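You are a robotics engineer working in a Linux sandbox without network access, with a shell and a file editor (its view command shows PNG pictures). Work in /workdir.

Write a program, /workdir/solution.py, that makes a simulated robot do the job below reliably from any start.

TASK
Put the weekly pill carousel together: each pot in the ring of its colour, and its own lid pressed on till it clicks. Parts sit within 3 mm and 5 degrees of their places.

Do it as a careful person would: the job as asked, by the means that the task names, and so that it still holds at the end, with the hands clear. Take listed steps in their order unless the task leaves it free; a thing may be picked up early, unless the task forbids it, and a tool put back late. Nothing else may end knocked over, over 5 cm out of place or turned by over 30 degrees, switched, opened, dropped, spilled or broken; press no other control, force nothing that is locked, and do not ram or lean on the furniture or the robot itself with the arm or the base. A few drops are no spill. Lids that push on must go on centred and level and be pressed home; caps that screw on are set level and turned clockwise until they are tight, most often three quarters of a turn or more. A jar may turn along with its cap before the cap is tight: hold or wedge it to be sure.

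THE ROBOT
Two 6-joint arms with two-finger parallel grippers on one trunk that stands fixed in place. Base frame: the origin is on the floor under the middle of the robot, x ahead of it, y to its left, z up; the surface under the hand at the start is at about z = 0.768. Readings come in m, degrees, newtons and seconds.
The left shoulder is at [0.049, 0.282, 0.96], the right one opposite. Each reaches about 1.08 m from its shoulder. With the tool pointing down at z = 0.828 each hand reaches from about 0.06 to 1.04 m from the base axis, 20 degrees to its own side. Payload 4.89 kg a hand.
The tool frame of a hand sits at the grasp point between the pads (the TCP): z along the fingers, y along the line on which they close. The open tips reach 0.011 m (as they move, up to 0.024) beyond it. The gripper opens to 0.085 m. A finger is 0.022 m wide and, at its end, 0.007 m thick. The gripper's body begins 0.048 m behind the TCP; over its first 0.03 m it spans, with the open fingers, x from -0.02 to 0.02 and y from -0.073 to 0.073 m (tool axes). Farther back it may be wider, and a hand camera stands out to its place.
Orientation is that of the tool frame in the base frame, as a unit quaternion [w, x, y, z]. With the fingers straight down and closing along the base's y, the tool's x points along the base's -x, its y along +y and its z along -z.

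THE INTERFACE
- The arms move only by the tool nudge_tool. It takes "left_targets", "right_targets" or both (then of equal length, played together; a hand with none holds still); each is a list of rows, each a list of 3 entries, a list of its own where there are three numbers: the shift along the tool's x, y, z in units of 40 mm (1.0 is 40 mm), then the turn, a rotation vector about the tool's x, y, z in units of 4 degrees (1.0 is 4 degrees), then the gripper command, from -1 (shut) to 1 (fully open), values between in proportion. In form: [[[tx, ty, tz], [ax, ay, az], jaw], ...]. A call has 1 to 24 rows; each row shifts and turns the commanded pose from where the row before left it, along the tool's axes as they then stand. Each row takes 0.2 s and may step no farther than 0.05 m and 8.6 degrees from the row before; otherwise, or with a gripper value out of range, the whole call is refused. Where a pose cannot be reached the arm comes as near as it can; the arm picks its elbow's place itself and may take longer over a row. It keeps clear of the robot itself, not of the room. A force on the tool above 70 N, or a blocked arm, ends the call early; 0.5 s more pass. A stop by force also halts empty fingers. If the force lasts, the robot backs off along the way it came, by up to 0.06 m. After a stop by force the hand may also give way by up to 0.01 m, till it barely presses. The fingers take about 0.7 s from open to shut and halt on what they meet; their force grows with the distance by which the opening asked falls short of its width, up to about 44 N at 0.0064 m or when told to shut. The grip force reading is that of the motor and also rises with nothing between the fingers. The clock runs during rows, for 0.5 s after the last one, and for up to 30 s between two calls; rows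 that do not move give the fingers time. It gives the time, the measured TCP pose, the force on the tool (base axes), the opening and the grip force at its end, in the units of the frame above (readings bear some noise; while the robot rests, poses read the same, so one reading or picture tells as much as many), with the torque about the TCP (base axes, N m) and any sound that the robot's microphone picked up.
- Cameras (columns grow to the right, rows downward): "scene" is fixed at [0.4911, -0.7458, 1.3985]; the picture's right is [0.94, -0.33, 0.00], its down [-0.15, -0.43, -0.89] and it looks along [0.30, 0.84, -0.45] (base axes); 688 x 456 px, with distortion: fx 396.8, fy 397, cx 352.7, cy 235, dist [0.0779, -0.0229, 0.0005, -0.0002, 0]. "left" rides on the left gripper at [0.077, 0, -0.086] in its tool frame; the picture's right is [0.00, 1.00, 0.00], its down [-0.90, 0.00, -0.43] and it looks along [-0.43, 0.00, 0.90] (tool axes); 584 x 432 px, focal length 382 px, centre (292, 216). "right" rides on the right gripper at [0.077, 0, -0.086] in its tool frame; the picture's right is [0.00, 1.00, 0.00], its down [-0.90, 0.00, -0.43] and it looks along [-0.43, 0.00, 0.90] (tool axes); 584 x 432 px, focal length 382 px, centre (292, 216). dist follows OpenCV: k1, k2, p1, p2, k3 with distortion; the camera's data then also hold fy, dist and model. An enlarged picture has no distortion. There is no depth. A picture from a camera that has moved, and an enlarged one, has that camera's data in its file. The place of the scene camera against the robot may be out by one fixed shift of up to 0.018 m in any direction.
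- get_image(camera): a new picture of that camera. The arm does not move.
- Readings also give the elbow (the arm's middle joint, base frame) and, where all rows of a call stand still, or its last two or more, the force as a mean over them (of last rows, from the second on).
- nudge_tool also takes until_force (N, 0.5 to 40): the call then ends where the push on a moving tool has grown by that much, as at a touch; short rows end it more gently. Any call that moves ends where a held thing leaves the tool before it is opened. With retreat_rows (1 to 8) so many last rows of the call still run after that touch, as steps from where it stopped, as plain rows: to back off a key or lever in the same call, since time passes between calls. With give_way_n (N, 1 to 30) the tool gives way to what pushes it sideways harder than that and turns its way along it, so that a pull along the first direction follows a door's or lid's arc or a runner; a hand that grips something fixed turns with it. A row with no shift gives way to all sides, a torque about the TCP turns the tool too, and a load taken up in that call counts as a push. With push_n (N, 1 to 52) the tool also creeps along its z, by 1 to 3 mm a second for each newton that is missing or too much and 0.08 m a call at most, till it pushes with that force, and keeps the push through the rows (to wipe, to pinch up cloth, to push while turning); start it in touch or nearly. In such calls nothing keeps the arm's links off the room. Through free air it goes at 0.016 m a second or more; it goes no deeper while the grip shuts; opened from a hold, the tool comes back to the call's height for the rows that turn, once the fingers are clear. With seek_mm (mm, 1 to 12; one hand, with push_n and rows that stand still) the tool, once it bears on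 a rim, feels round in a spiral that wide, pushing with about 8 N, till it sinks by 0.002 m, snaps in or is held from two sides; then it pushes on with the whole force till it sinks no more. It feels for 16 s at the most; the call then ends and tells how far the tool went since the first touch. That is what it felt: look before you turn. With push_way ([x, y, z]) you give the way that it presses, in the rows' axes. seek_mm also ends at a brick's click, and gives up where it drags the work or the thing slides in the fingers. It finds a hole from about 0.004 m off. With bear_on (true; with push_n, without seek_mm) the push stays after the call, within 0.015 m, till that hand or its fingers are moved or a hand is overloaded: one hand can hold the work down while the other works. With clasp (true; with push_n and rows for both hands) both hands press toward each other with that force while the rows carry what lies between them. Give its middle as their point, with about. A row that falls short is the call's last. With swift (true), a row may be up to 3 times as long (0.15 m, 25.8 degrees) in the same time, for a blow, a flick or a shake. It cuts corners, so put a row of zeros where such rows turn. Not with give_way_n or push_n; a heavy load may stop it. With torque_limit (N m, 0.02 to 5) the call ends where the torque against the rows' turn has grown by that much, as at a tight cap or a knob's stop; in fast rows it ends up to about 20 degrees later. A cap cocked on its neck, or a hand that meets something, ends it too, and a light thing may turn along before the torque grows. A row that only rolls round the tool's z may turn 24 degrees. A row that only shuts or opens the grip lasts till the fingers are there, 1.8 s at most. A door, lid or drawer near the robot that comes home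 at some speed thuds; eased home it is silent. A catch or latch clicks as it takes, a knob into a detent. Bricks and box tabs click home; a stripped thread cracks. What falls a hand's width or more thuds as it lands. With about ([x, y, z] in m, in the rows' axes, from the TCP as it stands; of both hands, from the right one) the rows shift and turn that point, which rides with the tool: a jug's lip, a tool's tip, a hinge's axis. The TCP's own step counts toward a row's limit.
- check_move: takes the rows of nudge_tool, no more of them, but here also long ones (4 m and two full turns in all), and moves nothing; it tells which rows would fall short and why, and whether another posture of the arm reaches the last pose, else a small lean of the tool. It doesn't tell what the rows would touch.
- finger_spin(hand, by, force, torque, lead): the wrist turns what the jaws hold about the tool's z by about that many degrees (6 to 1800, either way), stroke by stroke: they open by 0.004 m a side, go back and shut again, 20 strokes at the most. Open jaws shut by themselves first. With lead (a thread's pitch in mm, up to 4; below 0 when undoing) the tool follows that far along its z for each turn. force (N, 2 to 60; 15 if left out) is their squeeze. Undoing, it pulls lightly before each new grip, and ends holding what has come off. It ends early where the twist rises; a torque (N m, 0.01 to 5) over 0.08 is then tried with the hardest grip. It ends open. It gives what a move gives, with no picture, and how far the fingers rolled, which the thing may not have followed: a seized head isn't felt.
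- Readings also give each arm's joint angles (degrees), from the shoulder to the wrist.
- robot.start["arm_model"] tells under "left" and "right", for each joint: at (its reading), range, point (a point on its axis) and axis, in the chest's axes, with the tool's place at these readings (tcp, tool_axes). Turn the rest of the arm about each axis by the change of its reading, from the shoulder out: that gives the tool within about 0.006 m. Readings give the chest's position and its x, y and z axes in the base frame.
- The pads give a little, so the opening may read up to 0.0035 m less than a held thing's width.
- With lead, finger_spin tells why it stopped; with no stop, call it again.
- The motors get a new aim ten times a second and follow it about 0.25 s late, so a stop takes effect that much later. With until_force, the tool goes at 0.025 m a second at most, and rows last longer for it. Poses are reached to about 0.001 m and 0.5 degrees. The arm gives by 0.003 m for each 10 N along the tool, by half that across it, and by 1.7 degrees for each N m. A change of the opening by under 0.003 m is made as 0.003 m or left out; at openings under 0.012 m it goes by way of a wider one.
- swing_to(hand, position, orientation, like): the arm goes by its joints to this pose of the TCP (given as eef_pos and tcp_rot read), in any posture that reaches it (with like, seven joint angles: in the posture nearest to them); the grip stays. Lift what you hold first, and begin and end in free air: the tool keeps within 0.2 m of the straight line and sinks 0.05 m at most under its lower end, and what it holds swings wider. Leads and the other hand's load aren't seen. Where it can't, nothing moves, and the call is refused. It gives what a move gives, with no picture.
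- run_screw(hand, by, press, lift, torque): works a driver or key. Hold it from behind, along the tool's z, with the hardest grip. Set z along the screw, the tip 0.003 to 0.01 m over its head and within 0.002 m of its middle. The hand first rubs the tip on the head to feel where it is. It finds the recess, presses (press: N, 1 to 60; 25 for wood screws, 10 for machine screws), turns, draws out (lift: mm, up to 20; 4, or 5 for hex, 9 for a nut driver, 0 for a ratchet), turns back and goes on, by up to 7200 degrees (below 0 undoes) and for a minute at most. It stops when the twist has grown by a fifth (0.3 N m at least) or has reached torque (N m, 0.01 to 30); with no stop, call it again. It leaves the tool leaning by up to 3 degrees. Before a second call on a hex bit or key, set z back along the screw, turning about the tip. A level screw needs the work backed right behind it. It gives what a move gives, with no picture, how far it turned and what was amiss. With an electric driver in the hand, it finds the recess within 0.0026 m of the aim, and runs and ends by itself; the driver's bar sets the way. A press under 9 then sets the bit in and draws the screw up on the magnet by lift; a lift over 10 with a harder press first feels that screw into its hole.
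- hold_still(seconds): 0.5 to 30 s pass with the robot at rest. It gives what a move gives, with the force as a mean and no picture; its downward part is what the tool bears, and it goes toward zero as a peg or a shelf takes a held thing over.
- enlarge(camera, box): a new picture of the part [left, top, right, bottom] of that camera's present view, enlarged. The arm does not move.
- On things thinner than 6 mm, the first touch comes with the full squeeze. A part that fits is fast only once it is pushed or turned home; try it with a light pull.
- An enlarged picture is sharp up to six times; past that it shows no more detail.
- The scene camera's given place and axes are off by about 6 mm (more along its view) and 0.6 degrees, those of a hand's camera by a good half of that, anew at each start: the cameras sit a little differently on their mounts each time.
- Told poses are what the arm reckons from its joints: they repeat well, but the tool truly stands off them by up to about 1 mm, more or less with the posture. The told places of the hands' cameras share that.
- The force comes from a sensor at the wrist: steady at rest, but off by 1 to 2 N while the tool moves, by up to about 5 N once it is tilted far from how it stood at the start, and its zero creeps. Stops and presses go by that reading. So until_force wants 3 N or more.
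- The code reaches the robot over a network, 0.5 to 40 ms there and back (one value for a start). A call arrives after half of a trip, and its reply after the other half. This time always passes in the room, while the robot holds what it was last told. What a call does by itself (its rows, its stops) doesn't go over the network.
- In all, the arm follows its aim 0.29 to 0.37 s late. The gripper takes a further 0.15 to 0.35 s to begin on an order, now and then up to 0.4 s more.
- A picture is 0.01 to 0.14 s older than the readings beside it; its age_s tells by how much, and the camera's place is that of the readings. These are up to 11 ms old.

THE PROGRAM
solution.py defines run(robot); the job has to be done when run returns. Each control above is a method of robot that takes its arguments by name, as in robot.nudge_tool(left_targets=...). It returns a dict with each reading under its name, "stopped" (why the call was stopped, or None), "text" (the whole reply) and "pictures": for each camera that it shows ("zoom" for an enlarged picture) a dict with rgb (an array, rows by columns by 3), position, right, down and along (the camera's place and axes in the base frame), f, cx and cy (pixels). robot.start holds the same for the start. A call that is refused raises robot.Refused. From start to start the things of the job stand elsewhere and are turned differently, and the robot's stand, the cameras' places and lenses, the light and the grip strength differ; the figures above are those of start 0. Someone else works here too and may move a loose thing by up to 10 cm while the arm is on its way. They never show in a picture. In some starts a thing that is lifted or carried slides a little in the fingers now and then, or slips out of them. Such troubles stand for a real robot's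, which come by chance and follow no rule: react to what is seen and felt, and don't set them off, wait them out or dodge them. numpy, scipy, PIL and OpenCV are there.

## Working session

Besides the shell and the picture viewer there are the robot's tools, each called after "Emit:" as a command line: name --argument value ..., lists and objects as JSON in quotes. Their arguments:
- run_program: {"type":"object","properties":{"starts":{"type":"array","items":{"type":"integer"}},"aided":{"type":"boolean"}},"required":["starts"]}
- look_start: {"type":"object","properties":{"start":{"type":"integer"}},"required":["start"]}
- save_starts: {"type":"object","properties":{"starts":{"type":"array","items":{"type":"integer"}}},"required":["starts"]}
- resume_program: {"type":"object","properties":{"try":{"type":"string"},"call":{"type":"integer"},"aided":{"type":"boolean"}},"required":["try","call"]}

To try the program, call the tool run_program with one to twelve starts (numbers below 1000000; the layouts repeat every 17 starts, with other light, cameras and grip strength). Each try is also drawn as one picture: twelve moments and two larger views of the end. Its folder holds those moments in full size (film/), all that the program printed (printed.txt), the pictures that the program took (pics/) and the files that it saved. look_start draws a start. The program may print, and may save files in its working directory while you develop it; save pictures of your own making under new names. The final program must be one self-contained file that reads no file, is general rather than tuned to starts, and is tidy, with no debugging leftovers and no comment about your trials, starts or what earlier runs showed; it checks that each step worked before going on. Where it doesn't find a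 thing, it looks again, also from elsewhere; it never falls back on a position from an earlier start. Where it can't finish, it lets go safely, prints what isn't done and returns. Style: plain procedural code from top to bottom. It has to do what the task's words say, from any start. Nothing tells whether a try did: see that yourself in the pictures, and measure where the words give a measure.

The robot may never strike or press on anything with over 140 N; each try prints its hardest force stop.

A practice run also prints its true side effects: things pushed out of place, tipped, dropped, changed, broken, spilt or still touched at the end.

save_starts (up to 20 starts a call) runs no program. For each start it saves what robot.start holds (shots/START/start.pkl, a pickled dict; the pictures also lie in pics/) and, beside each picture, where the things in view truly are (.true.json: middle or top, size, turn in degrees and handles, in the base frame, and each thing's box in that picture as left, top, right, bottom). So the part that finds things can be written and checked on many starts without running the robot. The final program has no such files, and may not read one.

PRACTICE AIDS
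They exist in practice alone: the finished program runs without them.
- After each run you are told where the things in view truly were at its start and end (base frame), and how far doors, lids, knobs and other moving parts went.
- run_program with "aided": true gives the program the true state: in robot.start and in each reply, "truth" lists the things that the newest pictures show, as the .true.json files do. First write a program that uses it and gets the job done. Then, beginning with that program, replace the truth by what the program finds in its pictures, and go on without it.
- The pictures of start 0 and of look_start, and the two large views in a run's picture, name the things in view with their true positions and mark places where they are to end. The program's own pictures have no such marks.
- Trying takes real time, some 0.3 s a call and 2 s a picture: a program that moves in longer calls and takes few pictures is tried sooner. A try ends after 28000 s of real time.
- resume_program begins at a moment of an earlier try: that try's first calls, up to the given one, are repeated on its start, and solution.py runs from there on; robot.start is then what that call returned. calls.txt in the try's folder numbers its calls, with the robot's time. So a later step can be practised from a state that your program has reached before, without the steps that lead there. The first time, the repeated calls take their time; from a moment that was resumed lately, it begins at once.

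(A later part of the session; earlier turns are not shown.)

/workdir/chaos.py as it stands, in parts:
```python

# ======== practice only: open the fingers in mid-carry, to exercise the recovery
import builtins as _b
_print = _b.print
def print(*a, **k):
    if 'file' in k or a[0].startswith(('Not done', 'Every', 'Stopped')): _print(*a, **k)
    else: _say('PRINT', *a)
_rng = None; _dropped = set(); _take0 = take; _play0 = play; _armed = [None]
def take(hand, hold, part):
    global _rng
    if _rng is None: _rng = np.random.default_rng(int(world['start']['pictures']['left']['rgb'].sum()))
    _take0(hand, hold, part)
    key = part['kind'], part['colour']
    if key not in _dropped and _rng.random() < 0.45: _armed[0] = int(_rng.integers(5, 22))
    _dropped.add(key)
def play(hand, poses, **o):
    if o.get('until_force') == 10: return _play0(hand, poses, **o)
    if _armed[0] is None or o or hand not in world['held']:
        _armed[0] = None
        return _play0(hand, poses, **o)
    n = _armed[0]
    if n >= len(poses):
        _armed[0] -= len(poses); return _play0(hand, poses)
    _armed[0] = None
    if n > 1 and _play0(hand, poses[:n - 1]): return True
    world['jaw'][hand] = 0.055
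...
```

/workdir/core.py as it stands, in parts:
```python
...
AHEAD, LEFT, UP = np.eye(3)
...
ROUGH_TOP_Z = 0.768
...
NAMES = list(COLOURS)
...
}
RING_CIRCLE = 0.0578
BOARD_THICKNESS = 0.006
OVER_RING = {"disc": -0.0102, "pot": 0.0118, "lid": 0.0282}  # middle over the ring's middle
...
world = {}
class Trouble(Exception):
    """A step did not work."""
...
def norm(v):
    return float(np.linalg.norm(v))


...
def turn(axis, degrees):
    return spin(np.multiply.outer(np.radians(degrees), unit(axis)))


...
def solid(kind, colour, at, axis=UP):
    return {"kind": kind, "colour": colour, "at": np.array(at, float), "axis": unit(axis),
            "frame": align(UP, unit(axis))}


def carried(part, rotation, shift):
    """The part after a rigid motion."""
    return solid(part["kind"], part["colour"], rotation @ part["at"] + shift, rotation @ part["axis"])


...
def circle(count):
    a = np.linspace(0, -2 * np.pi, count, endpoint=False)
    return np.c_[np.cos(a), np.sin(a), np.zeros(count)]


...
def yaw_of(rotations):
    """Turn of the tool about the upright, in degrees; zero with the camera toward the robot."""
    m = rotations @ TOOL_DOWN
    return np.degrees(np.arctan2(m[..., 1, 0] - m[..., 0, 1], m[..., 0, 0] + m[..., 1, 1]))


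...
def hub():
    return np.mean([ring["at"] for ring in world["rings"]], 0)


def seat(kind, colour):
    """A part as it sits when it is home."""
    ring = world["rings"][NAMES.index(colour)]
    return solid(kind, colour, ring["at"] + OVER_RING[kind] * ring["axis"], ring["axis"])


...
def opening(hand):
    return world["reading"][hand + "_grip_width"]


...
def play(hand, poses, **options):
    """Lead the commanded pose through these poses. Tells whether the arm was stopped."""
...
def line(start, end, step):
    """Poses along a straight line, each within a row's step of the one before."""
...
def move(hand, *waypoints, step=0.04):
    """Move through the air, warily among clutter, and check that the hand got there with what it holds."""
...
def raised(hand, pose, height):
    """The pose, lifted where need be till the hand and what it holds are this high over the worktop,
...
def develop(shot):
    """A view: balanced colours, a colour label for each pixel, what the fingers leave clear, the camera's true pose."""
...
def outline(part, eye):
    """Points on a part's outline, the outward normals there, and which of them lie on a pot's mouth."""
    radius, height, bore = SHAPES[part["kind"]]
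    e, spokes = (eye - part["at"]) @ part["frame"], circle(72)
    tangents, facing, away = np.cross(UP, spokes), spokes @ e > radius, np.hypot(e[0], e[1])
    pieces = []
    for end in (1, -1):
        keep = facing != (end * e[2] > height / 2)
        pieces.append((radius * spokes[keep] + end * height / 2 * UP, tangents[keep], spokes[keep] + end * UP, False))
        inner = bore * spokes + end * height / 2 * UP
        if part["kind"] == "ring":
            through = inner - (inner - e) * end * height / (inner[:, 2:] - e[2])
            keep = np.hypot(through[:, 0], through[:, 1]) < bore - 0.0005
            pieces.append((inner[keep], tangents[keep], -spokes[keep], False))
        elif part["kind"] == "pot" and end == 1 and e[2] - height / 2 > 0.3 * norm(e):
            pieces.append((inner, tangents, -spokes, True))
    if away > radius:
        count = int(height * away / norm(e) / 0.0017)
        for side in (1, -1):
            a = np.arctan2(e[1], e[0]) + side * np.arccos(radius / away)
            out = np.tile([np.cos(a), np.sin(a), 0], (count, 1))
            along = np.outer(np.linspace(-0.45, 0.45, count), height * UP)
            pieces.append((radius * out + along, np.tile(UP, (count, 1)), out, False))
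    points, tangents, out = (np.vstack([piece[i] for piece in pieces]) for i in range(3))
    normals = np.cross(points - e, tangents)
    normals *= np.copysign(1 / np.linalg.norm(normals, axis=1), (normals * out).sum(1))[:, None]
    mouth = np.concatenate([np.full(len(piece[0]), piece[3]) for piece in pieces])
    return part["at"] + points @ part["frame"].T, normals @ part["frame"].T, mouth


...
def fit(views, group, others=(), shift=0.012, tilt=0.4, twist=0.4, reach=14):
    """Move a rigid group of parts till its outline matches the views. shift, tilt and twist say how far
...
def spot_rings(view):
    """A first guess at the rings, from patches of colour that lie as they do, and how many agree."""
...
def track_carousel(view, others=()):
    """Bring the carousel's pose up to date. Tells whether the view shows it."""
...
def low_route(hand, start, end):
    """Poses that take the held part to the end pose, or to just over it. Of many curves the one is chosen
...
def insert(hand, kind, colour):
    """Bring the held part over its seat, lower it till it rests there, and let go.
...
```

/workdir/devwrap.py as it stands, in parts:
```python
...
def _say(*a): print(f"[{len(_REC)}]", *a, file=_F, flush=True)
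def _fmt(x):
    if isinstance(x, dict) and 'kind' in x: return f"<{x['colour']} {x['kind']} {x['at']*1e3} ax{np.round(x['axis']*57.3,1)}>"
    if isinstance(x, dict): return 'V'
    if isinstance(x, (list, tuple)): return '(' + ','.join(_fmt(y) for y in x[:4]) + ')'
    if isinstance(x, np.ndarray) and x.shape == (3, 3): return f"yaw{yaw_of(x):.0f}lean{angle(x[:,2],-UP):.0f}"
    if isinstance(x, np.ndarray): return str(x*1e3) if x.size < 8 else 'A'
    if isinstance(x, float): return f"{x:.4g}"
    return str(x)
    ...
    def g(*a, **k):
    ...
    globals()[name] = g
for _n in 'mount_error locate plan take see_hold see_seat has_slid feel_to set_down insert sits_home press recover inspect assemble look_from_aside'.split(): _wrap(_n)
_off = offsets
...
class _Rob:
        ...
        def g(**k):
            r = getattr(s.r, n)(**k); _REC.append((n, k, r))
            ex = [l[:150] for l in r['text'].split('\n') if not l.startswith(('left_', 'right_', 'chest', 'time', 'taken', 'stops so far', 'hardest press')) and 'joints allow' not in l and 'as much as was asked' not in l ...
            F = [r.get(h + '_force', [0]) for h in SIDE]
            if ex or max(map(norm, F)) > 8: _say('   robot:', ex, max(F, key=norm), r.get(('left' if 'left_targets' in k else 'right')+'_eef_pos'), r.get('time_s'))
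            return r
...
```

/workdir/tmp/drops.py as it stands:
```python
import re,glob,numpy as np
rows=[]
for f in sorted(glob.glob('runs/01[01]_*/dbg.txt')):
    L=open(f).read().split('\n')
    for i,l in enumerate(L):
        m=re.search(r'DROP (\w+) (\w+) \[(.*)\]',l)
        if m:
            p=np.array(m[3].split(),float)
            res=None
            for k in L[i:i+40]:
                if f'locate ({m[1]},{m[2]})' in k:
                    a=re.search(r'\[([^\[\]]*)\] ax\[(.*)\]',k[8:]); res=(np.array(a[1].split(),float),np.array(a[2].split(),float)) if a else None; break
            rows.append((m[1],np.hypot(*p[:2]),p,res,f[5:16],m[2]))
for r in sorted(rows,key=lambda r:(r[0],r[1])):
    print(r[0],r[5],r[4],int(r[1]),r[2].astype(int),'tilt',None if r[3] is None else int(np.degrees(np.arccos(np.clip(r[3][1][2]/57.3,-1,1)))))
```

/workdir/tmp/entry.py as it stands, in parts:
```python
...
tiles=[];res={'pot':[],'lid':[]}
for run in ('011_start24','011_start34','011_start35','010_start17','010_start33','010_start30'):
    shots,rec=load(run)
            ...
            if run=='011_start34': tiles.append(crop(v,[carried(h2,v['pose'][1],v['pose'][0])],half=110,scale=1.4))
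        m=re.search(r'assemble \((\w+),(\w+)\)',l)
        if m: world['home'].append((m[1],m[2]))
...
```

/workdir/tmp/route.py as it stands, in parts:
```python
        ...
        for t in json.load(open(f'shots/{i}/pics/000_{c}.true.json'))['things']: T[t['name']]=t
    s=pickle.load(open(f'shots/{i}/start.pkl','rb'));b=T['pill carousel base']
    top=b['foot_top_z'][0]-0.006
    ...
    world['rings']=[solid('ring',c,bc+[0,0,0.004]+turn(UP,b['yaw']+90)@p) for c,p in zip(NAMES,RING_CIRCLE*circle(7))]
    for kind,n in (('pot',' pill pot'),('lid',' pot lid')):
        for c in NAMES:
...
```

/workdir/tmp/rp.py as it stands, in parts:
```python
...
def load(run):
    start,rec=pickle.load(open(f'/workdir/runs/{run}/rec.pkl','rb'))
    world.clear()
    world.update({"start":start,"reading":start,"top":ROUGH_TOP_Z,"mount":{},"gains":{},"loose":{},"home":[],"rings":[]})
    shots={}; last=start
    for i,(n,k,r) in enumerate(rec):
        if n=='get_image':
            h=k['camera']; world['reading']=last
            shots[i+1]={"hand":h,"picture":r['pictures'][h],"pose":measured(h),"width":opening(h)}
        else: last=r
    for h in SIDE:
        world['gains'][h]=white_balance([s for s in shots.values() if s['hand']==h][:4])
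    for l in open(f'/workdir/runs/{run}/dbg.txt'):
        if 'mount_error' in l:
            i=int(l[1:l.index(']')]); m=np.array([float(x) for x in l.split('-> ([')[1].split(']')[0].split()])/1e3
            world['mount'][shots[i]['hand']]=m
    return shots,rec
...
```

View /workdir/tmp/o.png

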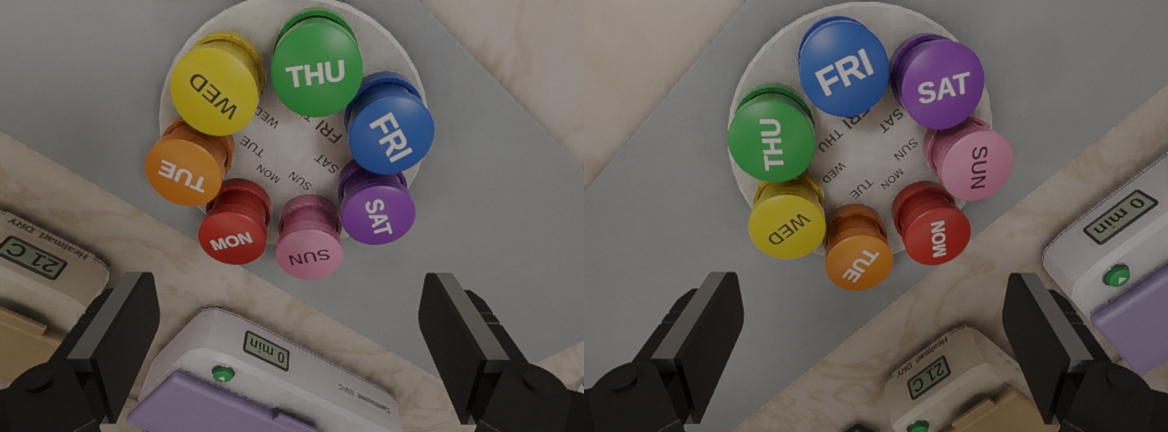

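```bash
cd /workdir && cat > tmp/drift.py <<'E'
import sys; sys.path.insert(0,'tmp')
from rp import *
import glob
for run in [r[5:] for r in sorted(glob.glob('runs/'+sys.argv[1]+'*'))]:
    shots,rec=load(run)
    L=open(f'runs/{run}/dbg.txt').read().split('\n')
    idx=sorted(shots);v=develop(shots[idx[8]]);world['top']=ROUGH_TOP_Z
    rings,_=spot_rings(v);rings,m=fit([develop(shots[i]) for i in idx[8:15]],rings,shift=.02,tilt=.05,reach=20);world['rings']=rings;world['top']=hub()[2]-.0202
    prev=hub();out={'pot':[],'lid':[]};e={'pot':[],'lid':[]};f={'pot':[],'lid':[]}
    for l in L:
        m=re.search(r'see_seat.*-> <(\w+) (\w+) \[([^\]]*)\]',l)
        if m: seen=np.array(m[3].split(),float)
        m=re.search(r'feel_to.*0.001\) -> \w+ off\[(.*)\]',l)
        if m: off=np.array(m[1].split(),float)
        m=re.search(r'sits_home \(\(V\),(\w+),(\w+)',l)
        if m:
            v=develop(shots[int(l[1:l.index(']')])]);track_carousel(v,[seat(m[1],m[2])]);out[m[1]].append((hub()-prev)*1e3);prev=hub()
            e[m[1]].append(seat(m[1],m[2])['at']*1e3-seen);f[m[1]].append(off)
        m=re.search(r'assemble \((\w+),(\w+)\)',l)
        if m: world['home'].append((m[1],m[2]))
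    for k in out: a=np.array(out[k]);print(run,k,'dx',a[:,0],'dy',a[:,1],'after-seen',np.mean(e[k],0),'z',np.array(f[k])[:,2])
E
python3 tmp/drift.py 013; grep -c look_from_aside runs/013*/dbg.txt | tr '\n' ' '; grep -A7 "RAISED" runs/013_start102/dbg.txt | cut -c1-200 | grep -i "locate\|plan"
```

```text
013_start101 pot dx [-1.7 -0.2 -2.3 -0.7 -0.3 -1.7 -0.5] dy [ 0.6 -0.3  1.1  0.1 -0.6 -0.2  0.1] after-seen [-1.3  0.  -0.2] z [4.8 4.9 4.6 4.6 4.7 4.2 4.3]
013_start101 lid dx [-0.3  0.7 -0.4 -0.  -0.3  0.6 -0.1] dy [ 0.2 -0.1 -0.2 -0.4  0.7 -0.6  0.3] after-seen [-0.1 -0.1 -0.3] z [5.8 5.6 5.5 5.7 5.8 5.8 5.4]
013_start102 pot dx [-0.2 -1.2 -0.6 -0.6 -1.  -0.5 -0.7] dy [ 0.6 -0.4 -0.3  0.2  0.3  0.5 -0. ] after-seen [-0.9  0.1  0.1] z [4.7 4.7 4.1 3.8 5.9 3.6 4.2]
013_start102 lid dx [-1.4 -0.   0.2  0.4  0.5  0.5 -0.7] dy [-0.6  0.1  0.2  0.1  0.5 -0.4 -0.1] after-seen [-0.1 -0.2  0.2] z [5.1 5.  5.9 5.9 5.8 6.3 6.3]
013_start105 pot dx [ 0.8 -1.3 -1.  -1.9 -1.3 -0.5 -1.5] dy [ 0.1 -0.7 -0.4 -0.   0.7 -0.   0.3] after-seen [-1.3  0.   0.1] z [3.9 4.  4.1 3.9 4.5 3.5 4.1]
013_start105 lid dx [-1.8  0.3  0.4 -0.1  0.4  0.  -0.1] dy [-0.8  0.8 -0.2  0.2  0.6 -0.6  0.3] after-seen [ 0.  -0.2  0. ] z [4.2 5.5 5.2 5.9 6.3 6.1 6.4]
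013_start107 pot dx [-0.4 -0.8 -0.8 -1.3 -1.2 -0.4 -0.7] dy [ 0.3 -0.6 -0.5 -0.   0.4  0.4 -0.2] after-seen [-0.9 -0.1  0.1] z [5.3 4.9 4.  4.3 5.1 4.4 4.3]
013_start107 lid dx [-0.8  0.3  0.2 -0.2  0.3 -0.2  0.2] dy [-0.7  0.1  0.  -0.   0.6 -0.8  0.6] after-seen [-0.1  0.2 -0.3] z [5.1 5.  5.6 5.8 6.2 5.1 5.7]
013_start110 pot dx [-1.  -1.3 -0.9 -1.7 -0.3 -1.1 -1.6] dy [ 0.  -0.2 -0.2 -0.8 -0.2  0.7  0.2] after-seen [-1.6 -0.   0.1] z [4.8 5.  5.2 4.2 4.6 4.6 3.9]
013_start110 lid dx [ 0.1 -0.5  0.4 -0.1 -0.1  0.6 -0. ] dy [ 0.4 -0.2  0.2 -0.1  0.4  0.1  0.1] after-seen [-0.  -0.  -0.1] z [4.9 4.7 6.3 5.7 5.8 5.6 5.8]
013_start114 pot dx [-1.  -0.  -0.6 -0.2 -1.  -0.6 -0.8] dy [ 0.1  0.4  0.   0.1  0.2  0.3 -0.3] after-seen [-0.8  0.1  0.2] z [4.5 5.  5.8 4.5 4.6 4.3 4.3]
013_start114 lid dx [ 0.   0.4  0.3 -0.   0.   0.3  0.1] dy [-0.2 -0.4  0.4 -0.   0.3 -0.4  0. ] after-seen [-0.  -0.2 -0.2] z [5.6 5.2 5.7 5.5 5.6 5.9 6.3]
runs/013_start101/dbg.txt:1 runs/013_start102/dbg.txt:0 runs/013_start105/dbg.txt:0 runs/013_start107/dbg.txt:0 runs/013_start110/dbg.txt:1 runs/013_start114/dbg.txt:0 [260] locate (lid,orange) -> <orange lid [782.  -69.8 785.1] ax[ 2.7 -0.6 57.2]> 
[260] plan (<orange lid [782.  -69.8 785.1] ax[ 2.7 -0.6 57.2]>) -> (right,<orange lid [ 0.   0.  18.5] ax[  0.    0.  -57.3]>,<orange lid [819.1  13.8 822.5] ax[-0.1  0.  57.3]>,True) 
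```

```bash
cd /workdir && cat > tmp/bias.py <<'E'
import sys; sys.path.insert(0,'tmp')
from rp import *
import glob
np.set_printoptions(precision=2)
A={'pot':[],'lid':[]}
for run in ('010_start17','010_start18','010_start19','010_start21','010_start30','010_start33','011_start34','011_start35'):
    shots,rec=load(run)
    L=open(f'runs/{run}/dbg.txt').read().split('\n')
    for l in L:
        m=re.search(r'see_hold <(\w+) (\w+) \[([^\]]*)\] ax\[([^\]]*)\]',l)
        if m: hold=solid(m[2],m[1],np.array(m[3].split(),float)/1e3,np.array(m[4].split(),float));S=[]
        m=re.search(r'see_seat.*-> <(\w+) (\w+) \[([^\]]*)\]',l)
        if m: S.append(np.array(m[3].split(),float)/1e3)
        if 'has_slid' in l and 'False' in l:
            i=int(l[1:l.index(']')]);T={t['name']:t for t in rec[i-1][2]['truth']}
            n=hold['colour']+(' pill pot' if hold['kind']=='pot' else ' pot lid')
            if n not in T or 'pill carousel base' not in T: continue
            b=T['pill carousel base'];ring=np.array(b['centre'])+turn(UP,b['yaw']+90)@(RING_CIRCLE*circle(7))[NAMES.index(hold['colour'])]
            p,r=shots[i]['pose'];est=carried(hold,r,p);Y=turn(UP,yaw_of(r))
            A[hold['kind']].append(np.r_[((T[n]['centre']-ring)@Y)[:2],(est['at']-T[n]['centre'])@Y,((S[0]-ring)@Y)[:2],((S[-1]-ring)@Y)[:2],T[n]['tilt']/1e3]*1e3)
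for k in A:
    a=np.array(A[k]);print(k,len(a),'part-ring xy | est-true xyz | seat1-ring | seat2-ring | tilt');print(a.mean(0));print(a.std(0))
E
python3 tmp/bias.py
```

```text
pot 56 part-ring xy | est-true xyz | seat1-ring | seat2-ring | tilt
[-1.46 -0.01  1.47  0.05 -0.85 -0.02 -0.04  0.02  0.01  0.34]
[0.64 0.55 0.5  0.39 0.63 0.49 0.46 0.53 0.47 0.47]
lid 56 part-ring xy | est-true xyz | seat1-ring | seat2-ring | tilt
[-0.87  0.1   0.89  0.11 -1.26  0.05  0.17 -0.11  0.1   0.84]
[0.69 0.73 0.57 0.51 0.49 0.64 0.6  0.6  0.53 0.41]
```

```bash
cd /workdir && python3 - <<'E'
s=open('core.py').read()
a='''    mouth = np.concatenate([np.full(len(piece[0]), piece[3]) for piece in pieces])
'''
assert s.count(a)==1
s=s.replace(a,a+'''    rounding = np.where(out[:, 2] > 0, *ROUNDING[part["kind"]]) * ~mouth
    points -= normals * (rounding * (np.hypot(normals[:, 0], normals[:, 1]) + np.abs(normals[:, 2]) - 1))[:, None]
''')
s=s.replace('RING_CIRCLE = 0.0578\n','ROUNDING = {"ring": (0.0, 0.0), "pot": (0.0, 0.0), "lid": (0.0, 0.0)}  # radii of the upper and the lower edge\nRING_CIRCLE = 0.0578\n')
open('core.py','w').write(s)
E
cat > tmp/round.py <<'E'
import sys; sys.path.insert(0,'tmp')
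from rp import *
np.set_printoptions(precision=2)
D={'pot':[],'lid':[]}
for run in ('010_start17','010_start18','010_start19','010_start21','010_start30','010_start33','011_start34','011_start35'):
    shots,rec=load(run);home=[]
    for l in open(f'runs/{run}/dbg.txt').read().split('\n'):
        m=re.search(r'see_hold <(\w+) (\w+) \[([^\]]*)\] ax\[([^\]]*)\]',l)
        if m: hold=solid(m[2],m[1],np.array(m[3].split(),float)/1e3,np.array(m[4].split(),float));j=int(l[1:l.index(']')])
        m=re.search(r'see_seat.*-> <(\w+) (\w+) \[([^\]]*)\]',l)
        if m: S=np.array(m[3].split(),float)/1e3
        if 'has_slid' in l and 'False' in l:
            i=int(l[1:l.index(']')]);n=hold['colour']+(' pill pot' if hold['kind']=='pot' else ' pot lid');k=hold['kind']
            tr=[(np.array([t for t in rec[q-1][2]['truth'] if t['name']==n][0]['centre'])-shots[q]['pose'][0])@shots[q]['pose'][1] for q in (i,j)]
            others=[solid('ring',hold['colour'],S-OVER_RING[k]*UP)]+[solid('pot',hold['colour'],S-.0164*UP)]*(k=='lid')
            D[k].append((develop(shots[j]),hold,np.mean(tr,0),others))
    del shots,rec
for k,opts in (('pot',[(0,0),(0,1.5),(0,2.5),(.5,2),(1,2),(.5,3),(0,4)]),('lid',[(0,0),(1,0),(.6,.6),(1,.5),(1.5,.5),(0,1)])):
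    for c in opts:
        C.ROUNDING[k]=np.array(c)/1e3;E=[]
        for v,hold,tr,others in D[k]:
            p,r=v['pose'];(g,),m=fit([v],[carried(hold,r,p)],others,shift=.004,tilt=.2,reach=20);g=carried(g,r.T,-p@r)
            E.append(np.r_[(g['at']-tr)*1e3,np.degrees(np.cross(hold['axis'],g['axis'])[1]),m])
        print(k,c,np.mean(E,0),np.std(E,0))
E
python3 tmp/round.py
```

```text
pot (0, 0) [-1.34  0.04  1.04  0.    0.9 ] [0.39 0.33 0.52 0.04 0.04]
pot (0, 1.5) [-0.67  0.03  0.43  0.57  0.89] [0.41 0.33 0.56 0.25 0.05]
pot (0, 2.5) [-0.21  0.03  0.01  0.95  0.89] [0.47 0.34 0.63 0.39 0.05]
pot (0.5, 2) [-0.35  0.03 -0.01  0.62  0.9 ] [0.42 0.33 0.57 0.32 0.04]
pot (1, 2) [-0.24  0.03 -0.26  0.49  0.9 ] [0.4  0.33 0.57 0.33 0.03]
pot (0.5, 3) [ 0.13  0.03 -0.47  0.95  0.89] [0.49 0.34 0.66 0.53 0.04]
pot (0, 4) [ 0.53  0.02 -0.69  1.49  0.87] [0.6  0.36 0.8  0.67 0.06]
lid (0, 0) [-0.82  0.07  1.4  -0.1   0.84] [0.43 0.45 0.52 0.11 0.03]
lid (1, 0) [-0.49  0.08  0.57 -0.6   0.84] [0.44 0.46 0.55 0.14 0.03]
lid (0.6, 0.6) [-0.34  0.08  0.73 -0.83  0.84] [0.44 0.46 0.52 0.14 0.03]
lid (1, 0.5) [-0.25  0.08  0.42 -0.95  0.84] [0.44 0.46 0.52 0.17 0.03]
lid (1.5, 0.5) [-0.08  0.09 -0.01 -1.19  0.84] [0.45 0.46 0.55 0.18 0.03]
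lid (0, 1) [-0.36  0.08  1.11 -0.81  0.85] [0.46 0.46 0.51 0.16 0.03]
```

```bash
cd /workdir && python3 - <<'E'
s=open('core.py').read()
s=s.replace('ROUNDING = {"ring": (0.0, 0.0), "pot": (0.0, 0.0), "lid": (0.0, 0.0)}  # radii of the upper and the lower edge','ROUNDING = {"ring": (0.0, 0.0), "pot": (0.0008, 0.002), "lid": (0.0015, 0.0005)}  # of upper and lower edge')
open('core.py','w').write(s)
open('chaos.py','w').write('''
# ======== practice only: open the fingers in mid-carry, to exercise the recovery
import builtins as _b
_print = _b.print
def print(*a, **k):
    if 'file' in k or a[0].startswith(('Not done', 'Every', 'Stopped')): _print(*a, **k)
    else: _say('PRINT', *a)
_rng = None; _dropped = set(); _carry0 = carry
def carry(hand, pose):
    global _rng
    if _rng is None: _rng = np.random.default_rng(int(world['start']['pictures']['left']['rgb'].sum()))
    hold = world['held'][hand]; key = hold['kind'], hold['colour']
    first = key not in _dropped; _dropped.add(key)
    if not first or _rng.random() > 0.55: return _carry0(hand, pose)
    route = [raised(hand, w, 0) for w in low_route(hand, world['aim'][hand], pose)]
    n = int(len(route) * _rng.random() ** 0.5)
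    if n: move(hand, *route[:n], step=0.02)
    world['jaw'][hand] = opening(hand) + 0.008
    stops = [world['aim'][hand]] + (route + route[-1:] * 4)[n:n + 4]
    play(hand, [p for a, b in zip(stops, stops[1:]) for p in line(a, b, 0.02)])
    world['jaw'][hand] = 0
    _say('DROP', *key, _fmt(stops[2][0] + stops[2][1] @ hold['at'] - hub()))
    raise Trouble('practice drop')
''')
E
cat core.py devwrap.py chaos.py > solution.py
```

```text
(no output)
```

Emit:
run_program --starts '[22,50,20,29,36,40]' --aided true

```text
start 22: the program ran to its end; ended at 1058 s after 628 calls; force stops 0; side effects: none; picture: runs/014_start22/film.png
truly, at the start (base frame, m): pill carousel base middle [0.737, -0.097, 0.771], turned -87.0 degrees; red pill pot middle [0.657, 0.11, 0.779], turned -87.0 degrees; orange pill pot middle [0.795, 0.057, 0.779], turned -142.0 degrees; yellow pill pot middle [0.752, 0.218, 0.779], turned 174.0 degrees; green pill pot middle [0.61, 0.043, 0.777], turned -92.0 degrees; blue pill pot middle [0.848, 0.188, 0.776], turned 128.0 degrees; purple pill pot middle [0.73, 0.043, 0.779], turned -87.0 degrees; pink pill pot middle [0.727, 0.113, 0.779], turned -87.0 degrees; red pot lid middle [0.711, -0.437, 0.765], turned 135.0 degrees; orange pot lid middle [0.598, -0.376, 0.76], turned -102.0 degrees; yellow pot lid middle [0.591, -0.304, 0.76], turned -100.0 degrees; green pot lid middle [0.849, -0.301, 0.766], turned 168.0 degrees; blue pot lid middle [0.706, -0.363, 0.766], turned 25.0 degrees; purple pot lid middle [0.823, -0.414, 0.766], turned 19.0 degrees; pink pot lid middle [0.671, -0.248, 0.766], turned -14.0 degrees; water jug middle [0.736, 0.347, 0.823], turned 23.0 degrees
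truly, at the end (base frame, m): pill carousel base middle [0.723, -0.117, 0.771], turned -84.0 degrees; red pill pot middle [0.781, -0.109, 0.787], turned -19.0 degrees; orange pill pot middle [0.764, -0.158, 0.787], turned -125.0 degrees; yellow pill pot middle [0.716, -0.174, 0.787], turned 80.0 degrees; green pill pot middle [0.675, -0.147, 0.787], turned -88.0 degrees; blue pill pot middle [0.668, -0.098, 0.787], turned 96.0 degrees; purple pill pot middle [0.704, -0.062, 0.787], turned -86.0 degrees; pink pill pot middle [0.754, -0.067, 0.787], turned -98.0 degrees; red pot lid middle [0.781, -0.109, 0.804], turned 153.0 degrees; orange pot lid middle [0.764, -0.158, 0.804], turned -73.0 degrees; yellow pot lid middle [0.716, -0.174, 0.804], turned -98.0 degrees; green pot lid middle [0.675, -0.147, 0.804], turned 140.0 degrees; blue pot lid middle [0.668, -0.098, 0.804], turned 167.0 degrees; purple pot lid middle [0.704, -0.062, 0.804], turned -76.0 degrees; pink pot lid middle [0.754, -0.067, 0.804], turned -13.0 degrees; water jug middle [0.736, 0.347, 0.823], turned 23.0 degrees
truly, parts that move: ultraviolet sanitiser lid turns from 0 (shut) to 105 (open) degrees: -0 at the start, -0 to -0 on the way, -0 at the end; ultraviolet sanitiser start button slides from 0 (shut) to 3 (open) mm: -0 at the start, -0 to -0 on the way, -0 at the end; sunday lid turns from 0 (shut) to 115 (open) degrees: -0 at the start, -0 to -0 on the way, -0 at the end; hearing aid dryer start button slides from 0 (shut) to 3 (open) mm: -0 at the start, -0 to -0 on the way, -0 at the end
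Every pot is in its ring and every lid has clicked on.

start 50: the program ran to its end; ended at 1734 s after 972 calls; force stops 0; side effects: none; picture: runs/014_start50/film.png
truly, at the start (base frame, m): pill carousel base middle [0.887, -0.063, 0.786], turned -95.0 degrees; red pill pot middle [1.031, 0.213, 0.792], turned -162.0 degrees; orange pill pot middle [0.968, 0.07, 0.794], turned -95.0 degrees; yellow pill pot middle [0.945, 0.213, 0.794], turned -95.0 degrees; green pill pot middle [0.689, 0.133, 0.788], turned -47.0 degrees; blue pill pot middle [0.974, 0.14, 0.794], turned -95.0 degrees; purple pill pot middle [0.898, 0.076, 0.794], turned -95.0 degrees; pink pill pot middle [0.904, 0.146, 0.794], turned -95.0 degrees; red pot lid middle [0.961, -0.292, 0.782], turned -72.0 degrees; orange pot lid middle [0.715, -0.256, 0.776], turned -20.0 degrees; yellow pot lid middle [0.934, -0.391, 0.782], turned -9.0 degrees; green pot lid middle [0.827, -0.389, 0.782], turned -13.0 degrees; blue pot lid middle [0.87, -0.225, 0.782], turned -18.0 degrees; purple pot lid middle [0.759, -0.36, 0.782], turned 12.0 degrees; pink pot lid middle [0.944, -0.218, 0.782], turned 1.0 degrees
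truly, at the end (base frame, m): pill carousel base middle [0.905, -0.057, 0.786], turned -95.0 degrees; red pill pot middle [0.963, -0.063, 0.802], turned 175.0 degrees; orange pill pot middle [0.938, -0.105, 0.802], turned 6.0 degrees; yellow pill pot middle [0.888, -0.112, 0.802], turned 175.0 degrees; green pill pot middle [0.851, -0.077, 0.802], turned -76.0 degrees; blue pill pot middle [0.856, -0.027, 0.802], turned -105.0 degrees; purple pill pot middle [0.898, 0.0, 0.802], turned -128.0 degrees; pink pill pot middle [0.945, -0.016, 0.802], turned -152.0 degrees; red pot lid middle [0.963, -0.063, 0.819], turned -105.0 degrees; orange pot lid middle [0.938, -0.105, 0.819], turned 86.0 degrees; yellow pot lid middle [0.888, -0.112, 0.819], turned -7.0 degrees; green pot lid middle [0.851, -0.077, 0.819], turned 59.0 degrees; blue pot lid middle [0.856, -0.027, 0.819], turned 14.0 degrees; purple pot lid middle [0.898, 0.0, 0.819], turned 52.0 degrees; pink pot lid middle [0.945, -0.016, 0.819], turned -138.0 degrees
truly, parts that move: sunday lid turns from 0 (shut) to 115 (open) degrees: -0 at the start, -0 to -0 on the way, -0 at the end; ultraviolet sanitiser start button slides from 0 (shut) to 3 (open) mm: -0 at the start, -0 to -0 on the way, -0 at the end; hearing aid dryer start button slides from 0 (shut) to 3 (open) mm: -0 at the start, -0 to -0 on the way, -0 at the end
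Every pot is in its ring and every lid has clicked on.

start 20: the program ran to its end; ended at 1091 s after 668 calls; force stops 0; side effects: none; picture: runs/014_start20/film.png
truly, at the start (base frame, m): pill carousel base middle [0.733, 0.055, 0.772], turned -89.0 degrees; red pill pot middle [0.66, 0.264, 0.78], turned -89.0 degrees; orange pill pot middle [0.801, 0.196, 0.78], turned -89.0 degrees; yellow pill pot middle [0.787, 0.35, 0.78], turned 4.0 degrees; green pill pot middle [0.542, 0.145, 0.774], turned 146.0 degrees; blue pill pot middle [0.847, 0.295, 0.778], turned -115.0 degrees; purple pill pot middle [0.731, 0.195, 0.78], turned -89.0 degrees; pink pill pot middle [0.73, 0.265, 0.78], turned -89.0 degrees; red pot lid middle [0.805, -0.154, 0.767], turned -89.0 degrees; orange pot lid middle [0.639, -0.249, 0.767], turned 35.0 degrees; yellow pot lid middle [0.735, -0.155, 0.767], turned -89.0 degrees; green pot lid middle [0.833, -0.275, 0.765], turned 96.0 degrees; blue pot lid middle [0.713, -0.216, 0.767], turned 91.0 degrees; purple pot lid middle [0.673, -0.146, 0.767], turned -16.0 degrees; pink pot lid middle [0.734, -0.085, 0.767], turned -89.0 degrees; water jug middle [0.747, 0.498, 0.823], turned 21.0 degrees
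truly, at the end (base frame, m): pill carousel base middle [0.73, 0.088, 0.772], turned -88.0 degrees; red pill pot middle [0.788, 0.09, 0.788], turned -30.0 degrees; orange pill pot middle [0.768, 0.044, 0.788], turned -73.0 degrees; yellow pill pot middle [0.72, 0.031, 0.788], turned -52.0 degrees; green pill pot middle [0.679, 0.06, 0.788], turned 141.0 degrees; blue pill pot middle [0.677, 0.111, 0.788], turned 166.0 degrees; purple pill pot middle [0.715, 0.144, 0.788], turned -90.0 degrees; pink pill pot middle [0.765, 0.134, 0.788], turned -96.0 degrees; red pot lid middle [0.788, 0.09, 0.805], turned -142.0 degrees; orange pot lid middle [0.768, 0.044, 0.805], turned 112.0 degrees; yellow pot lid middle [0.72, 0.031, 0.805], turned 36.0 degrees; green pot lid middle [0.679, 0.06, 0.805], turned 41.0 degrees; blue pot lid middle [0.677, 0.111, 0.805], turned 143.0 degrees; purple pot lid middle [0.715, 0.144, 0.805], turned -13.0 degrees; pink pot lid middle [0.765, 0.134, 0.805], turned -110.0 degrees; water jug middle [0.747, 0.498, 0.823], turned 21.0 degrees
truly, parts that move: ultraviolet sanitiser start button slides from 0 (shut) to 3 (open) mm: -0 at the start, -0 to -0 on the way, -0 at the end; tablet dispenser dose button slides from 0 (shut) to 3 (open) mm: -0 at the start, -0 to -0 on the way, -0 at the end; hearing aid dryer start button slides from 0 (shut) to 3 (open) mm: -0 at the start, -0 to -0 on the way, -0 at the end; ultraviolet sanitiser lid turns from 0 (shut) to 105 (open) degrees: -0 at the start, -0 to -0 on the way, -0 at the end; sunday lid turns from 0 (shut) to 115 (open) degrees: -0 at the start, -0 to -0 on the way, -0 at the end
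Every pot is in its ring and every lid has clicked on.

start 29: the program ran to its end; ended at 1157 s after 653 calls; force stops 0; side effects: none; picture: runs/014_start29/film.png
truly, at the start (base frame, m): pill carousel base middle [0.855, -0.031, 0.774], turned -84.0 degrees; red pill pot middle [0.764, 0.171, 0.782], turned -84.0 degrees; orange pill pot middle [0.91, 0.116, 0.782], turned -84.0 degrees; yellow pill pot middle [0.87, 0.312, 0.78], turned -82.0 degrees; green pill pot middle [0.747, 0.11, 0.782], turned 162.0 degrees; blue pill pot middle [0.903, 0.185, 0.782], turned -84.0 degrees; purple pill pot middle [0.84, 0.109, 0.782], turned -84.0 degrees; pink pill pot middle [0.833, 0.178, 0.782], turned -84.0 degrees; red pot lid middle [0.846, -0.321, 0.769], turned -6.0 degrees; orange pot lid middle [0.799, -0.177, 0.769], turned -84.0 degrees; yellow pot lid middle [0.913, -0.275, 0.769], turned 23.0 degrees; green pot lid middle [0.967, -0.192, 0.769], turned 122.0 degrees; blue pot lid middle [0.993, -0.388, 0.763], turned -150.0 degrees; purple pot lid middle [0.79, -0.247, 0.769], turned 141.0 degrees; pink pot lid middle [0.869, -0.17, 0.769], turned -84.0 degrees; tablet middle [0.785, -0.465, 0.764], turned 6.0 degrees
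truly, at the end (base frame, m): pill carousel base middle [0.839, -0.056, 0.774], turned -70.0 degrees; red pill pot middle [0.894, -0.036, 0.79], turned -73.0 degrees; orange pill pot middle [0.89, -0.085, 0.79], turned -92.0 degrees; yellow pill pot middle [0.847, -0.113, 0.79], turned -130.0 degrees; green pill pot middle [0.799, -0.097, 0.79], turned 175.0 degrees; blue pill pot middle [0.782, -0.05, 0.79], turned -119.0 degrees; purple pill pot middle [0.808, -0.007, 0.79], turned -81.0 degrees; pink pill pot middle [0.858, 0.0, 0.79], turned -84.0 degrees; red pot lid middle [0.894, -0.036, 0.806], turned -71.0 degrees; orange pot lid middle [0.89, -0.085, 0.806], turned -78.0 degrees; yellow pot lid middle [0.847, -0.113, 0.806], turned 22.0 degrees; green pot lid middle [0.799, -0.097, 0.806], turned 19.0 degrees; blue pot lid middle [0.782, -0.05, 0.806], turned -45.0 degrees; purple pot lid middle [0.808, -0.007, 0.806], turned 157.0 degrees; pink pot lid middle [0.858, 0.0, 0.806], turned -58.0 degrees; tablet middle [0.785, -0.465, 0.764], turned 6.0 degrees
truly, parts that move: ultraviolet sanitiser start button slides from 0 (shut) to 3 (open) mm: -0 at the start, -0 to -0 on the way, -0 at the end; sunday lid turns from 0 (shut) to 115 (open) degrees: -0 at the start, -0 to -0 on the way, -0 at the end; hearing aid dryer start button slides from 0 (shut) to 3 (open) mm: -0 at the start, -0 to -0 on the way, -0 at the end; tablet dispenser dose button slides from 0 (shut) to 3 (open) mm: -0 at the start, -0 to -0 on the way, -0 at the end
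Every pot is in its ring and every lid has clicked on.

start 36: the program ran to its end; ended at 1173 s after 717 calls; force stops 0; side effects: none; picture: runs/014_start36/film.png
truly, at the start (base frame, m): pill carousel base middle [0.741, -0.001, 0.787], turned -89.0 degrees; red pill pot middle [0.668, 0.208, 0.795], turned -89.0 degrees; orange pill pot middle [0.809, 0.14, 0.795], turned -89.0 degrees; yellow pill pot middle [0.777, 0.321, 0.795], turned 37.0 degrees; green pill pot middle [0.612, 0.071, 0.792], turned -13.0 degrees; blue pill pot middle [0.855, 0.222, 0.793], turned -38.0 degrees; purple pill pot middle [0.739, 0.139, 0.795], turned -89.0 degrees; pink pill pot middle [0.738, 0.209, 0.795], turned -89.0 degrees; red pot lid middle [0.838, -0.212, 0.782], turned -15.0 degrees; orange pot lid middle [0.668, -0.303, 0.782], turned -51.0 degrees; yellow pot lid middle [0.744, -0.211, 0.782], turned -89.0 degrees; green pot lid middle [0.813, -0.14, 0.782], turned -89.0 degrees; blue pot lid middle [0.638, -0.224, 0.782], turned -103.0 degrees; purple pot lid middle [0.81, -0.288, 0.782], turned -152.0 degrees; pink pot lid middle [0.743, -0.141, 0.782], turned -89.0 degrees; tablet middle [0.634, -0.427, 0.778], turned 1.0 degrees
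truly, at the end (base frame, m): pill carousel base middle [0.742, 0.004, 0.787], turned -87.0 degrees; red pill pot middle [0.8, 0.007, 0.803], turned -116.0 degrees; orange pill pot middle [0.781, -0.039, 0.803], turned -34.0 degrees; yellow pill pot middle [0.731, -0.053, 0.803], turned -24.0 degrees; green pill pot middle [0.691, -0.024, 0.803], turned -14.0 degrees; blue pill pot middle [0.689, 0.027, 0.803], turned -83.0 degrees; purple pill pot middle [0.726, 0.06, 0.803], turned -90.0 degrees; pink pill pot middle [0.775, 0.051, 0.803], turned -55.0 degrees; red pot lid middle [0.8, 0.007, 0.82], turned -143.0 degrees; orange pot lid middle [0.781, -0.039, 0.82], turned 62.0 degrees; yellow pot lid middle [0.731, -0.053, 0.82], turned -86.0 degrees; green pot lid middle [0.691, -0.024, 0.82], turned -125.0 degrees; blue pot lid middle [0.689, 0.027, 0.82], turned -20.0 degrees; purple pot lid middle [0.726, 0.06, 0.82], turned -160.0 degrees; pink pot lid middle [0.775, 0.051, 0.82], turned -123.0 degrees; tablet middle [0.634, -0.427, 0.778], turned 1.0 degrees
truly, parts that move: ultraviolet sanitiser start button slides from 0 (shut) to 3 (open) mm: -0 at the start, -0 to -0 on the way, -0 at the end; sunday lid turns from 0 (shut) to 115 (open) degrees: -0 at the start, -0 to -0 on the way, -0 at the end; hearing aid dryer start button slides from 0 (shut) to 3 (open) mm: -0 at the start, -0 to -0 on the way, -0 at the end; ultraviolet sanitiser lid turns from 0 (shut) to 105 (open) degrees: -0 at the start, -0 to -0 on the way, -0 at the end
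Every pot is in its ring and every lid has clicked on.

start 40: the program ran to its end; ended at 1025 s after 622 calls; force stops 0; side effects: none; picture: runs/014_start40/film.png
truly, at the start (base frame, m): pill carousel base middle [0.796, -0.051, 0.772], turned -87.0 degrees; red pill pot middle [0.716, 0.155, 0.78], turned -87.0 degrees; orange pill pot middle [0.859, 0.092, 0.78], turned -87.0 degrees; yellow pill pot middle [0.848, 0.243, 0.78], turned -168.0 degrees; green pill pot middle [0.69, 0.094, 0.78], turned -82.0 degrees; blue pill pot middle [0.856, 0.162, 0.78], turned -87.0 degrees; purple pill pot middle [0.789, 0.089, 0.78], turned -87.0 degrees; pink pill pot middle [0.786, 0.159, 0.78], turned -87.0 degrees; red pot lid middle [0.876, -0.257, 0.767], turned -87.0 degrees; orange pot lid middle [0.699, -0.355, 0.767], turned 166.0 degrees; yellow pot lid middle [0.873, -0.326, 0.767], turned -51.0 degrees; green pot lid middle [0.873, -0.187, 0.767], turned -87.0 degrees; blue pot lid middle [0.702, -0.279, 0.767], turned -142.0 degrees; purple pot lid middle [0.767, -0.342, 0.767], turned 97.0 degrees; pink pot lid middle [0.79, -0.264, 0.767], turned -25.0 degrees; tablet middle [0.683, -0.478, 0.762], turned 3.0 degrees
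truly, at the end (base frame, m): pill carousel base middle [0.796, -0.051, 0.772], turned -87.0 degrees; red pill pot middle [0.854, -0.048, 0.788], turned -107.0 degrees; orange pill pot middle [0.834, -0.094, 0.788], turned -68.0 degrees; yellow pill pot middle [0.786, -0.108, 0.788], turned 151.0 degrees; green pill pot middle [0.745, -0.078, 0.788], turned -68.0 degrees; blue pill pot middle [0.742, -0.028, 0.788], turned -128.0 degrees; purple pill pot middle [0.781, 0.005, 0.788], turned -90.0 degrees; pink pill pot middle [0.83, -0.004, 0.788], turned -98.0 degrees; red pot lid middle [0.854, -0.048, 0.805], turned -149.0 degrees; orange pot lid middle [0.834, -0.094, 0.805], turned -59.0 degrees; yellow pot lid middle [0.786, -0.108, 0.805], turned -56.0 degrees; green pot lid middle [0.745, -0.078, 0.805], turned -127.0 degrees; blue pot lid middle [0.742, -0.028, 0.805], turned -91.0 degrees; purple pot lid middle [0.781, 0.005, 0.805], turned -177.0 degrees; pink pot lid middle [0.83, -0.004, 0.805], turned -57.0 degrees; tablet middle [0.683, -0.478, 0.762], turned 3.0 degrees
truly, parts that move: ultraviolet sanitiser start button slides from 0 (shut) to 3 (open) mm: -0 at the start, -0 to -0 on the way, -0 at the end; sunday lid turns from 0 (shut) to 115 (open) degrees: -0 at the start, -0 to -0 on the way, -0 at the end; hearing aid dryer start button slides from 0 (shut) to 3 (open) mm: -0 at the start, -0 to -0 on the way, -0 at the end
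Every pot is in its ring and every lid has clicked on.
```

```bash
cd /workdir && sed -i "s#runs/01\[01\]_\*#runs/014_*#" tmp/drops.py && python3 tmp/drops.py | awk '{printf "%s %s:%s, ", $1,$4,$NF}'; echo; cat > tmp/story.py <<'E'
import re,glob,sys,numpy as np
N="red orange yellow green blue purple pink".split()
for f in sorted(glob.glob(f'runs/{sys.argv[1]}*/dbg.txt')):
    out=[];hub=None
    for l in open(f):
        n=l[1:l.index(']')]
        m=re.search(r'see_seat.*-> <(\w+) (\w+) \[([^\]]*)\]',l) or re.search(r' plan .*,<(\w+) (\w+) \[([^\]]*)\] ax[^<]*>,True',l)
        if m:
            a=-2*np.pi*N.index(m[1])/7;h=np.array(m[3].split(),float)[:2]-57.8*np.array([np.cos(a),np.sin(a)])
            if hub is not None and np.linalg.norm(h-hub)>9: out.append(f'**{n} BASE{(h-hub).astype(int)}')
            hub=h
        m=re.search(r'PRINT (\w+) (\w+): (.{0,28})',l)
        if m: out.append(f'{n} {m[1][:3]}{m[2][0]} '+m[3].replace('practice drop','D'))
        if 'set_down' in l: out.append('sd')
        if 'look_from_aside' in l: out.append('aside')
    print(f[5:-8],' | '.join(out))
E
python3 tmp/story.py 014
```

```text
lid 56:180, lid 57:180, lid 57:180, lid 57:3, lid 57:180, lid 58:180, lid 61:180, lid 64:166, lid 65:165, lid 68:180, lid 78:180, lid 96:0, lid 108:0, lid 112:0, lid 133:0, lid 136:0, lid 143:22, lid 147:3, lid 150:0, lid 179:0, lid 216:0, lid 268:0, pot 21:90, pot 38:89, pot 41:0, pot 44:0, pot 45:0, pot 53:0, pot 57:0, pot 57:58, pot 57:39, pot 57:0, pot 57:0, pot 57:11, pot 57:0, pot 64:91, pot 67:42, pot 70:0, pot 70:0, pot 81:0, pot 82:12, pot 94:0, pot 130:0, pot 134:0, pot 247:0, 
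014_start20 75 redp D | 163 grep D | 206 blup D | 249 pinp D | aside | aside | 409 yell D | sd | sd | 505 grel D | aside | 590 pinl D
014_start22 61 redp D | sd | sd | 120 redp it is no longer where it was | 186 yelp D | **202 BASE[ -7 -15] | 236 blup D | **252 BASE[-16   1] | **299 BASE[6 8] | 433 blul D | **475 BASE[-2  9] | 485 pinl D | 539 purl D | sd | sd
014_start29 62 redp D | 89 orap D | 156 grep D | 185 blup D | **193 BASE[-19 -39] | aside | **216 BASE[-11  30] | **237 BASE[  0 -17] | **263 BASE[15 27] | 275 redl D | sd | sd | **365 BASE[17 -4] | 375 oral D | 389 oral it is no longer where it was | sd | sd | **472 BASE[  6 -16] | **501 BASE[ -7 -15] | 512 grel D | aside | **554 BASE[-17  -3] | **588 BASE[-12  28] | **618 BASE[  0 -18]
014_start36 61 redp D | 104 orap D | sd | 190 grep D | 240 pinp D | aside | 282 purp D | aside | 333 redl D | 389 oral D | 481 blul D | 531 pinl D | 546 pinl it is no longer where it was | 553 pinl it is no longer where it was | 560 pinl it is no longer where it was | 567 pinl it is no longer where it was | sd | sd | 653 purl it is no longer where it was | 674 purl D
014_start40 101 yelp it is not in the fingers | 148 grep D | 196 blup D | 355 yell D | 470 pinl D | aside | 532 purl D | sd | sd
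014_start50 aside | 93 orap D | sd | sd | **144 BASE[8 7] | 201 grep D | 240 blup D | sd | sd | 328 pinp D | aside | 369 purp D | aside | 417 redl D | 432 redl it is no longer where it was | 441 redl it is no longer where it was | 450 redl it is no longer where it was | 465 redl it cannot be made out in the | sd | sd | **520 BASE[13 -3] | 563 oral D | sd | sd | 664 yell D | 713 grel D | sd | sd | aside | 844 pinl D | sd | sd
```

```bash
cd /workdir && for r in 013_start101 013_start110 014_start50 014_start20; do echo $r; grep -B4 -A2 "has_slid.*True" runs/$r/dbg.txt | grep "see_hold\|has_slid" | cut -c1-110; done; grep -A7 "DROP pot blue" runs/014_start29/dbg.txt runs/014_start22/dbg.txt -h | grep -v "PRINT\|recover\|inspect"| cut -c1-200;  grep -A7 "DROP pot yellow" runs/014_start22/dbg.txt | grep "DROP\|locate" | cut -c1-200; awk '/DROP lid red/{f=1} f' runs/014_start50/dbg.txt | grep "plan\|see_hold\|feel_to\|take" | head -14 | cut -c1-200
```

```text
013_start101
[409] see_hold <purple lid [ 0.1 -0.1 19.5] ax[ -4.5  -0.1 -57.1]>
[412] has_slid (right,V) -> True 
[414] see_hold <purple lid [ 0.6  0.2 22. ] ax[ -4.6  -0.  -57.1]>
013_start110
[171] see_hold <pink pot [ 5.7  0.  24.1] ax[-32.5  -0.2 -47.2]>
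[174] has_slid (left,V) -> True 
[176] see_hold <pink pot [ 5.5  0.4 24.5] ax[-34.1   0.4 -46.1]>
014_start50
[807] see_hold <blue lid [ 0.4  0.3 18.6] ax[  0.4   0.2 -57.3]>
[809] has_slid (right,V) -> True 
[811] see_hold <blue lid [ 0.7 -0.3 17.8] ax[  0.1  -0.6 -57.3]>
014_start20
[521] see_hold <green lid [ 0.4 -0.2 18.1] ax[  0.3  -0.2 -57.3]>
[524] has_slid (right,V) -> True 
[526] see_hold <green lid [ 0.4  0.1 19.8] ax[ -0.1   0.3 -57.3]>
[185] DROP pot blue [-22.3  40.2  32.9]
[185] insert (left,pot,blue) RAISED Trouble('practice drop')
[193] locate (pot,blue) -> <blue pot [808.1  -6.9 789.3] ax[ 0.8  0.1 57.3]> 
[193] plan (<blue pot [808.1  -6.9 789.3] ax[ 0.8  0.1 57.3]>) -> (left,<blue pot [ 0.   0.  26.1] ax[  0.    0.  -57.3]>,<blue pot [781.8 -50.  789.8] ax[-0.1  0.4 57.3]>,True) 
[197] feel_to (left,yaw-0lean1,0.004) -> False off[ 0.2 -0.   0.6]
--
[236] DROP pot blue [-52.8  23.5  32.8]
[236] insert (left,pot,blue) RAISED Trouble('practice drop')
[244] locate (pot,blue) -> <blue pot [667.  -97.6 786.4] ax[ 1.4 -0.  57.3]> 
[244]   offsets blue pot [0.8 0.4 1.2]
[244] sits_home ((V,V),pot,blue) -> True 
[186] DROP pot yellow [-15.6 -38.2  32.9]
[195] locate (pot,yellow) -> <yellow pot [ 721.1 -168.1  787.9] ax[ 0.7 -0.6 57.3]> 
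[429] plan (<red lid [1031.3  -83.4  775.7] ax[  0.4  -0.1 -57.3]>) -> (right,<red lid [ 7.   0.  20.7] ax[36.8 -0.  43.9]>,<red lid [745.3  60.  790.6] ax[ 0.  57.3  0. ]>,False) 
[432] take (right,<red lid [ 7.   0.  20.7] ax[36.8 -0.  43.9]>,<red lid [1031.3  -83.4  775.7] ax[  0.4  -0.1 -57.3]>) RAISED Trouble('it is no longer where it was')
[438] plan (<red lid [1030.8  -83.1  776.1] ax[  0.2  -0.2 -57.3]>) -> (right,<red lid [ 7.   0.  20.7] ax[36.8 -0.  43.9]>,<red lid [745.3  60.  790.6] ax[ 0.  57.3  0. ]>,False) 
[441] take (right,<red lid [ 7.   0.  20.7] ax[36.8 -0.  43.9]>,<red lid [1030.8  -83.1  776.1] ax[  0.2  -0.2 -57.3]>) RAISED Trouble('it is no longer where it was')
[447] plan (<red lid [1030.5  -83.   776.5] ax[  0.   -0.4 -57.3]>) -> (right,<red lid [ 7.   0.  20.7] ax[36.8 -0.  43.9]>,<red lid [745.3  60.  790.6] ax[ 0.  57.3  0. ]>,False) 
[450] take (right,<red lid [ 7.   0.  20.7] ax[36.8 -0.  43.9]>,<red lid [1030.5  -83.   776.5] ax[  0.   -0.4 -57.3]>) RAISED Trouble('it is no longer where it was')
[456] plan (<red lid [1031.   -83.   775.9] ax[ -0.4  -0.2 -57.3]>) -> (right,<red lid [ 7.   0.  20.7] ax[36.8 -0.  43.9]>,<red lid [745.1  60.  790.6] ax[ 0.  57.3  0. ]>,False) 
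[461] feel_to (right,yaw-9lean40,0.004) -> False off[ 0.9 -0.1  0.1]
[462] feel_to (right,yaw-9lean40,0.002) -> False off[ 0.4 -0.2 -0.3]
[465] see_hold (right,V) RAISED Trouble('it cannot be made out in the fingers')
[465] take (right,<red lid [ 7.   0.  20.7] ax[36.8 -0.  43.9]>,<red lid [1031.   -83.   775.9] ax[ -0.4  -0.2 -57.3]>) RAISED Trouble('it cannot be made out in the fingers')
[469] feel_to (right,yaw-9lean40,0.002) -> True off[-0.1  0.8 15.8]
[477] plan (<red lid [743.9  61.3 776. ] ax[ -0.7  -0.1 -57.3]>) -> (left,<red lid [ 7.   0.  20.7] ax[36.8 -0.  43.9]>,<red lid [745.5  60.  790.6] ax[ 0.  57.3  0. ]>,False) 
[481] feel_to (left,yaw-0lean41,0.004) -> False off[ 0.5  0.2 -0.6]
```

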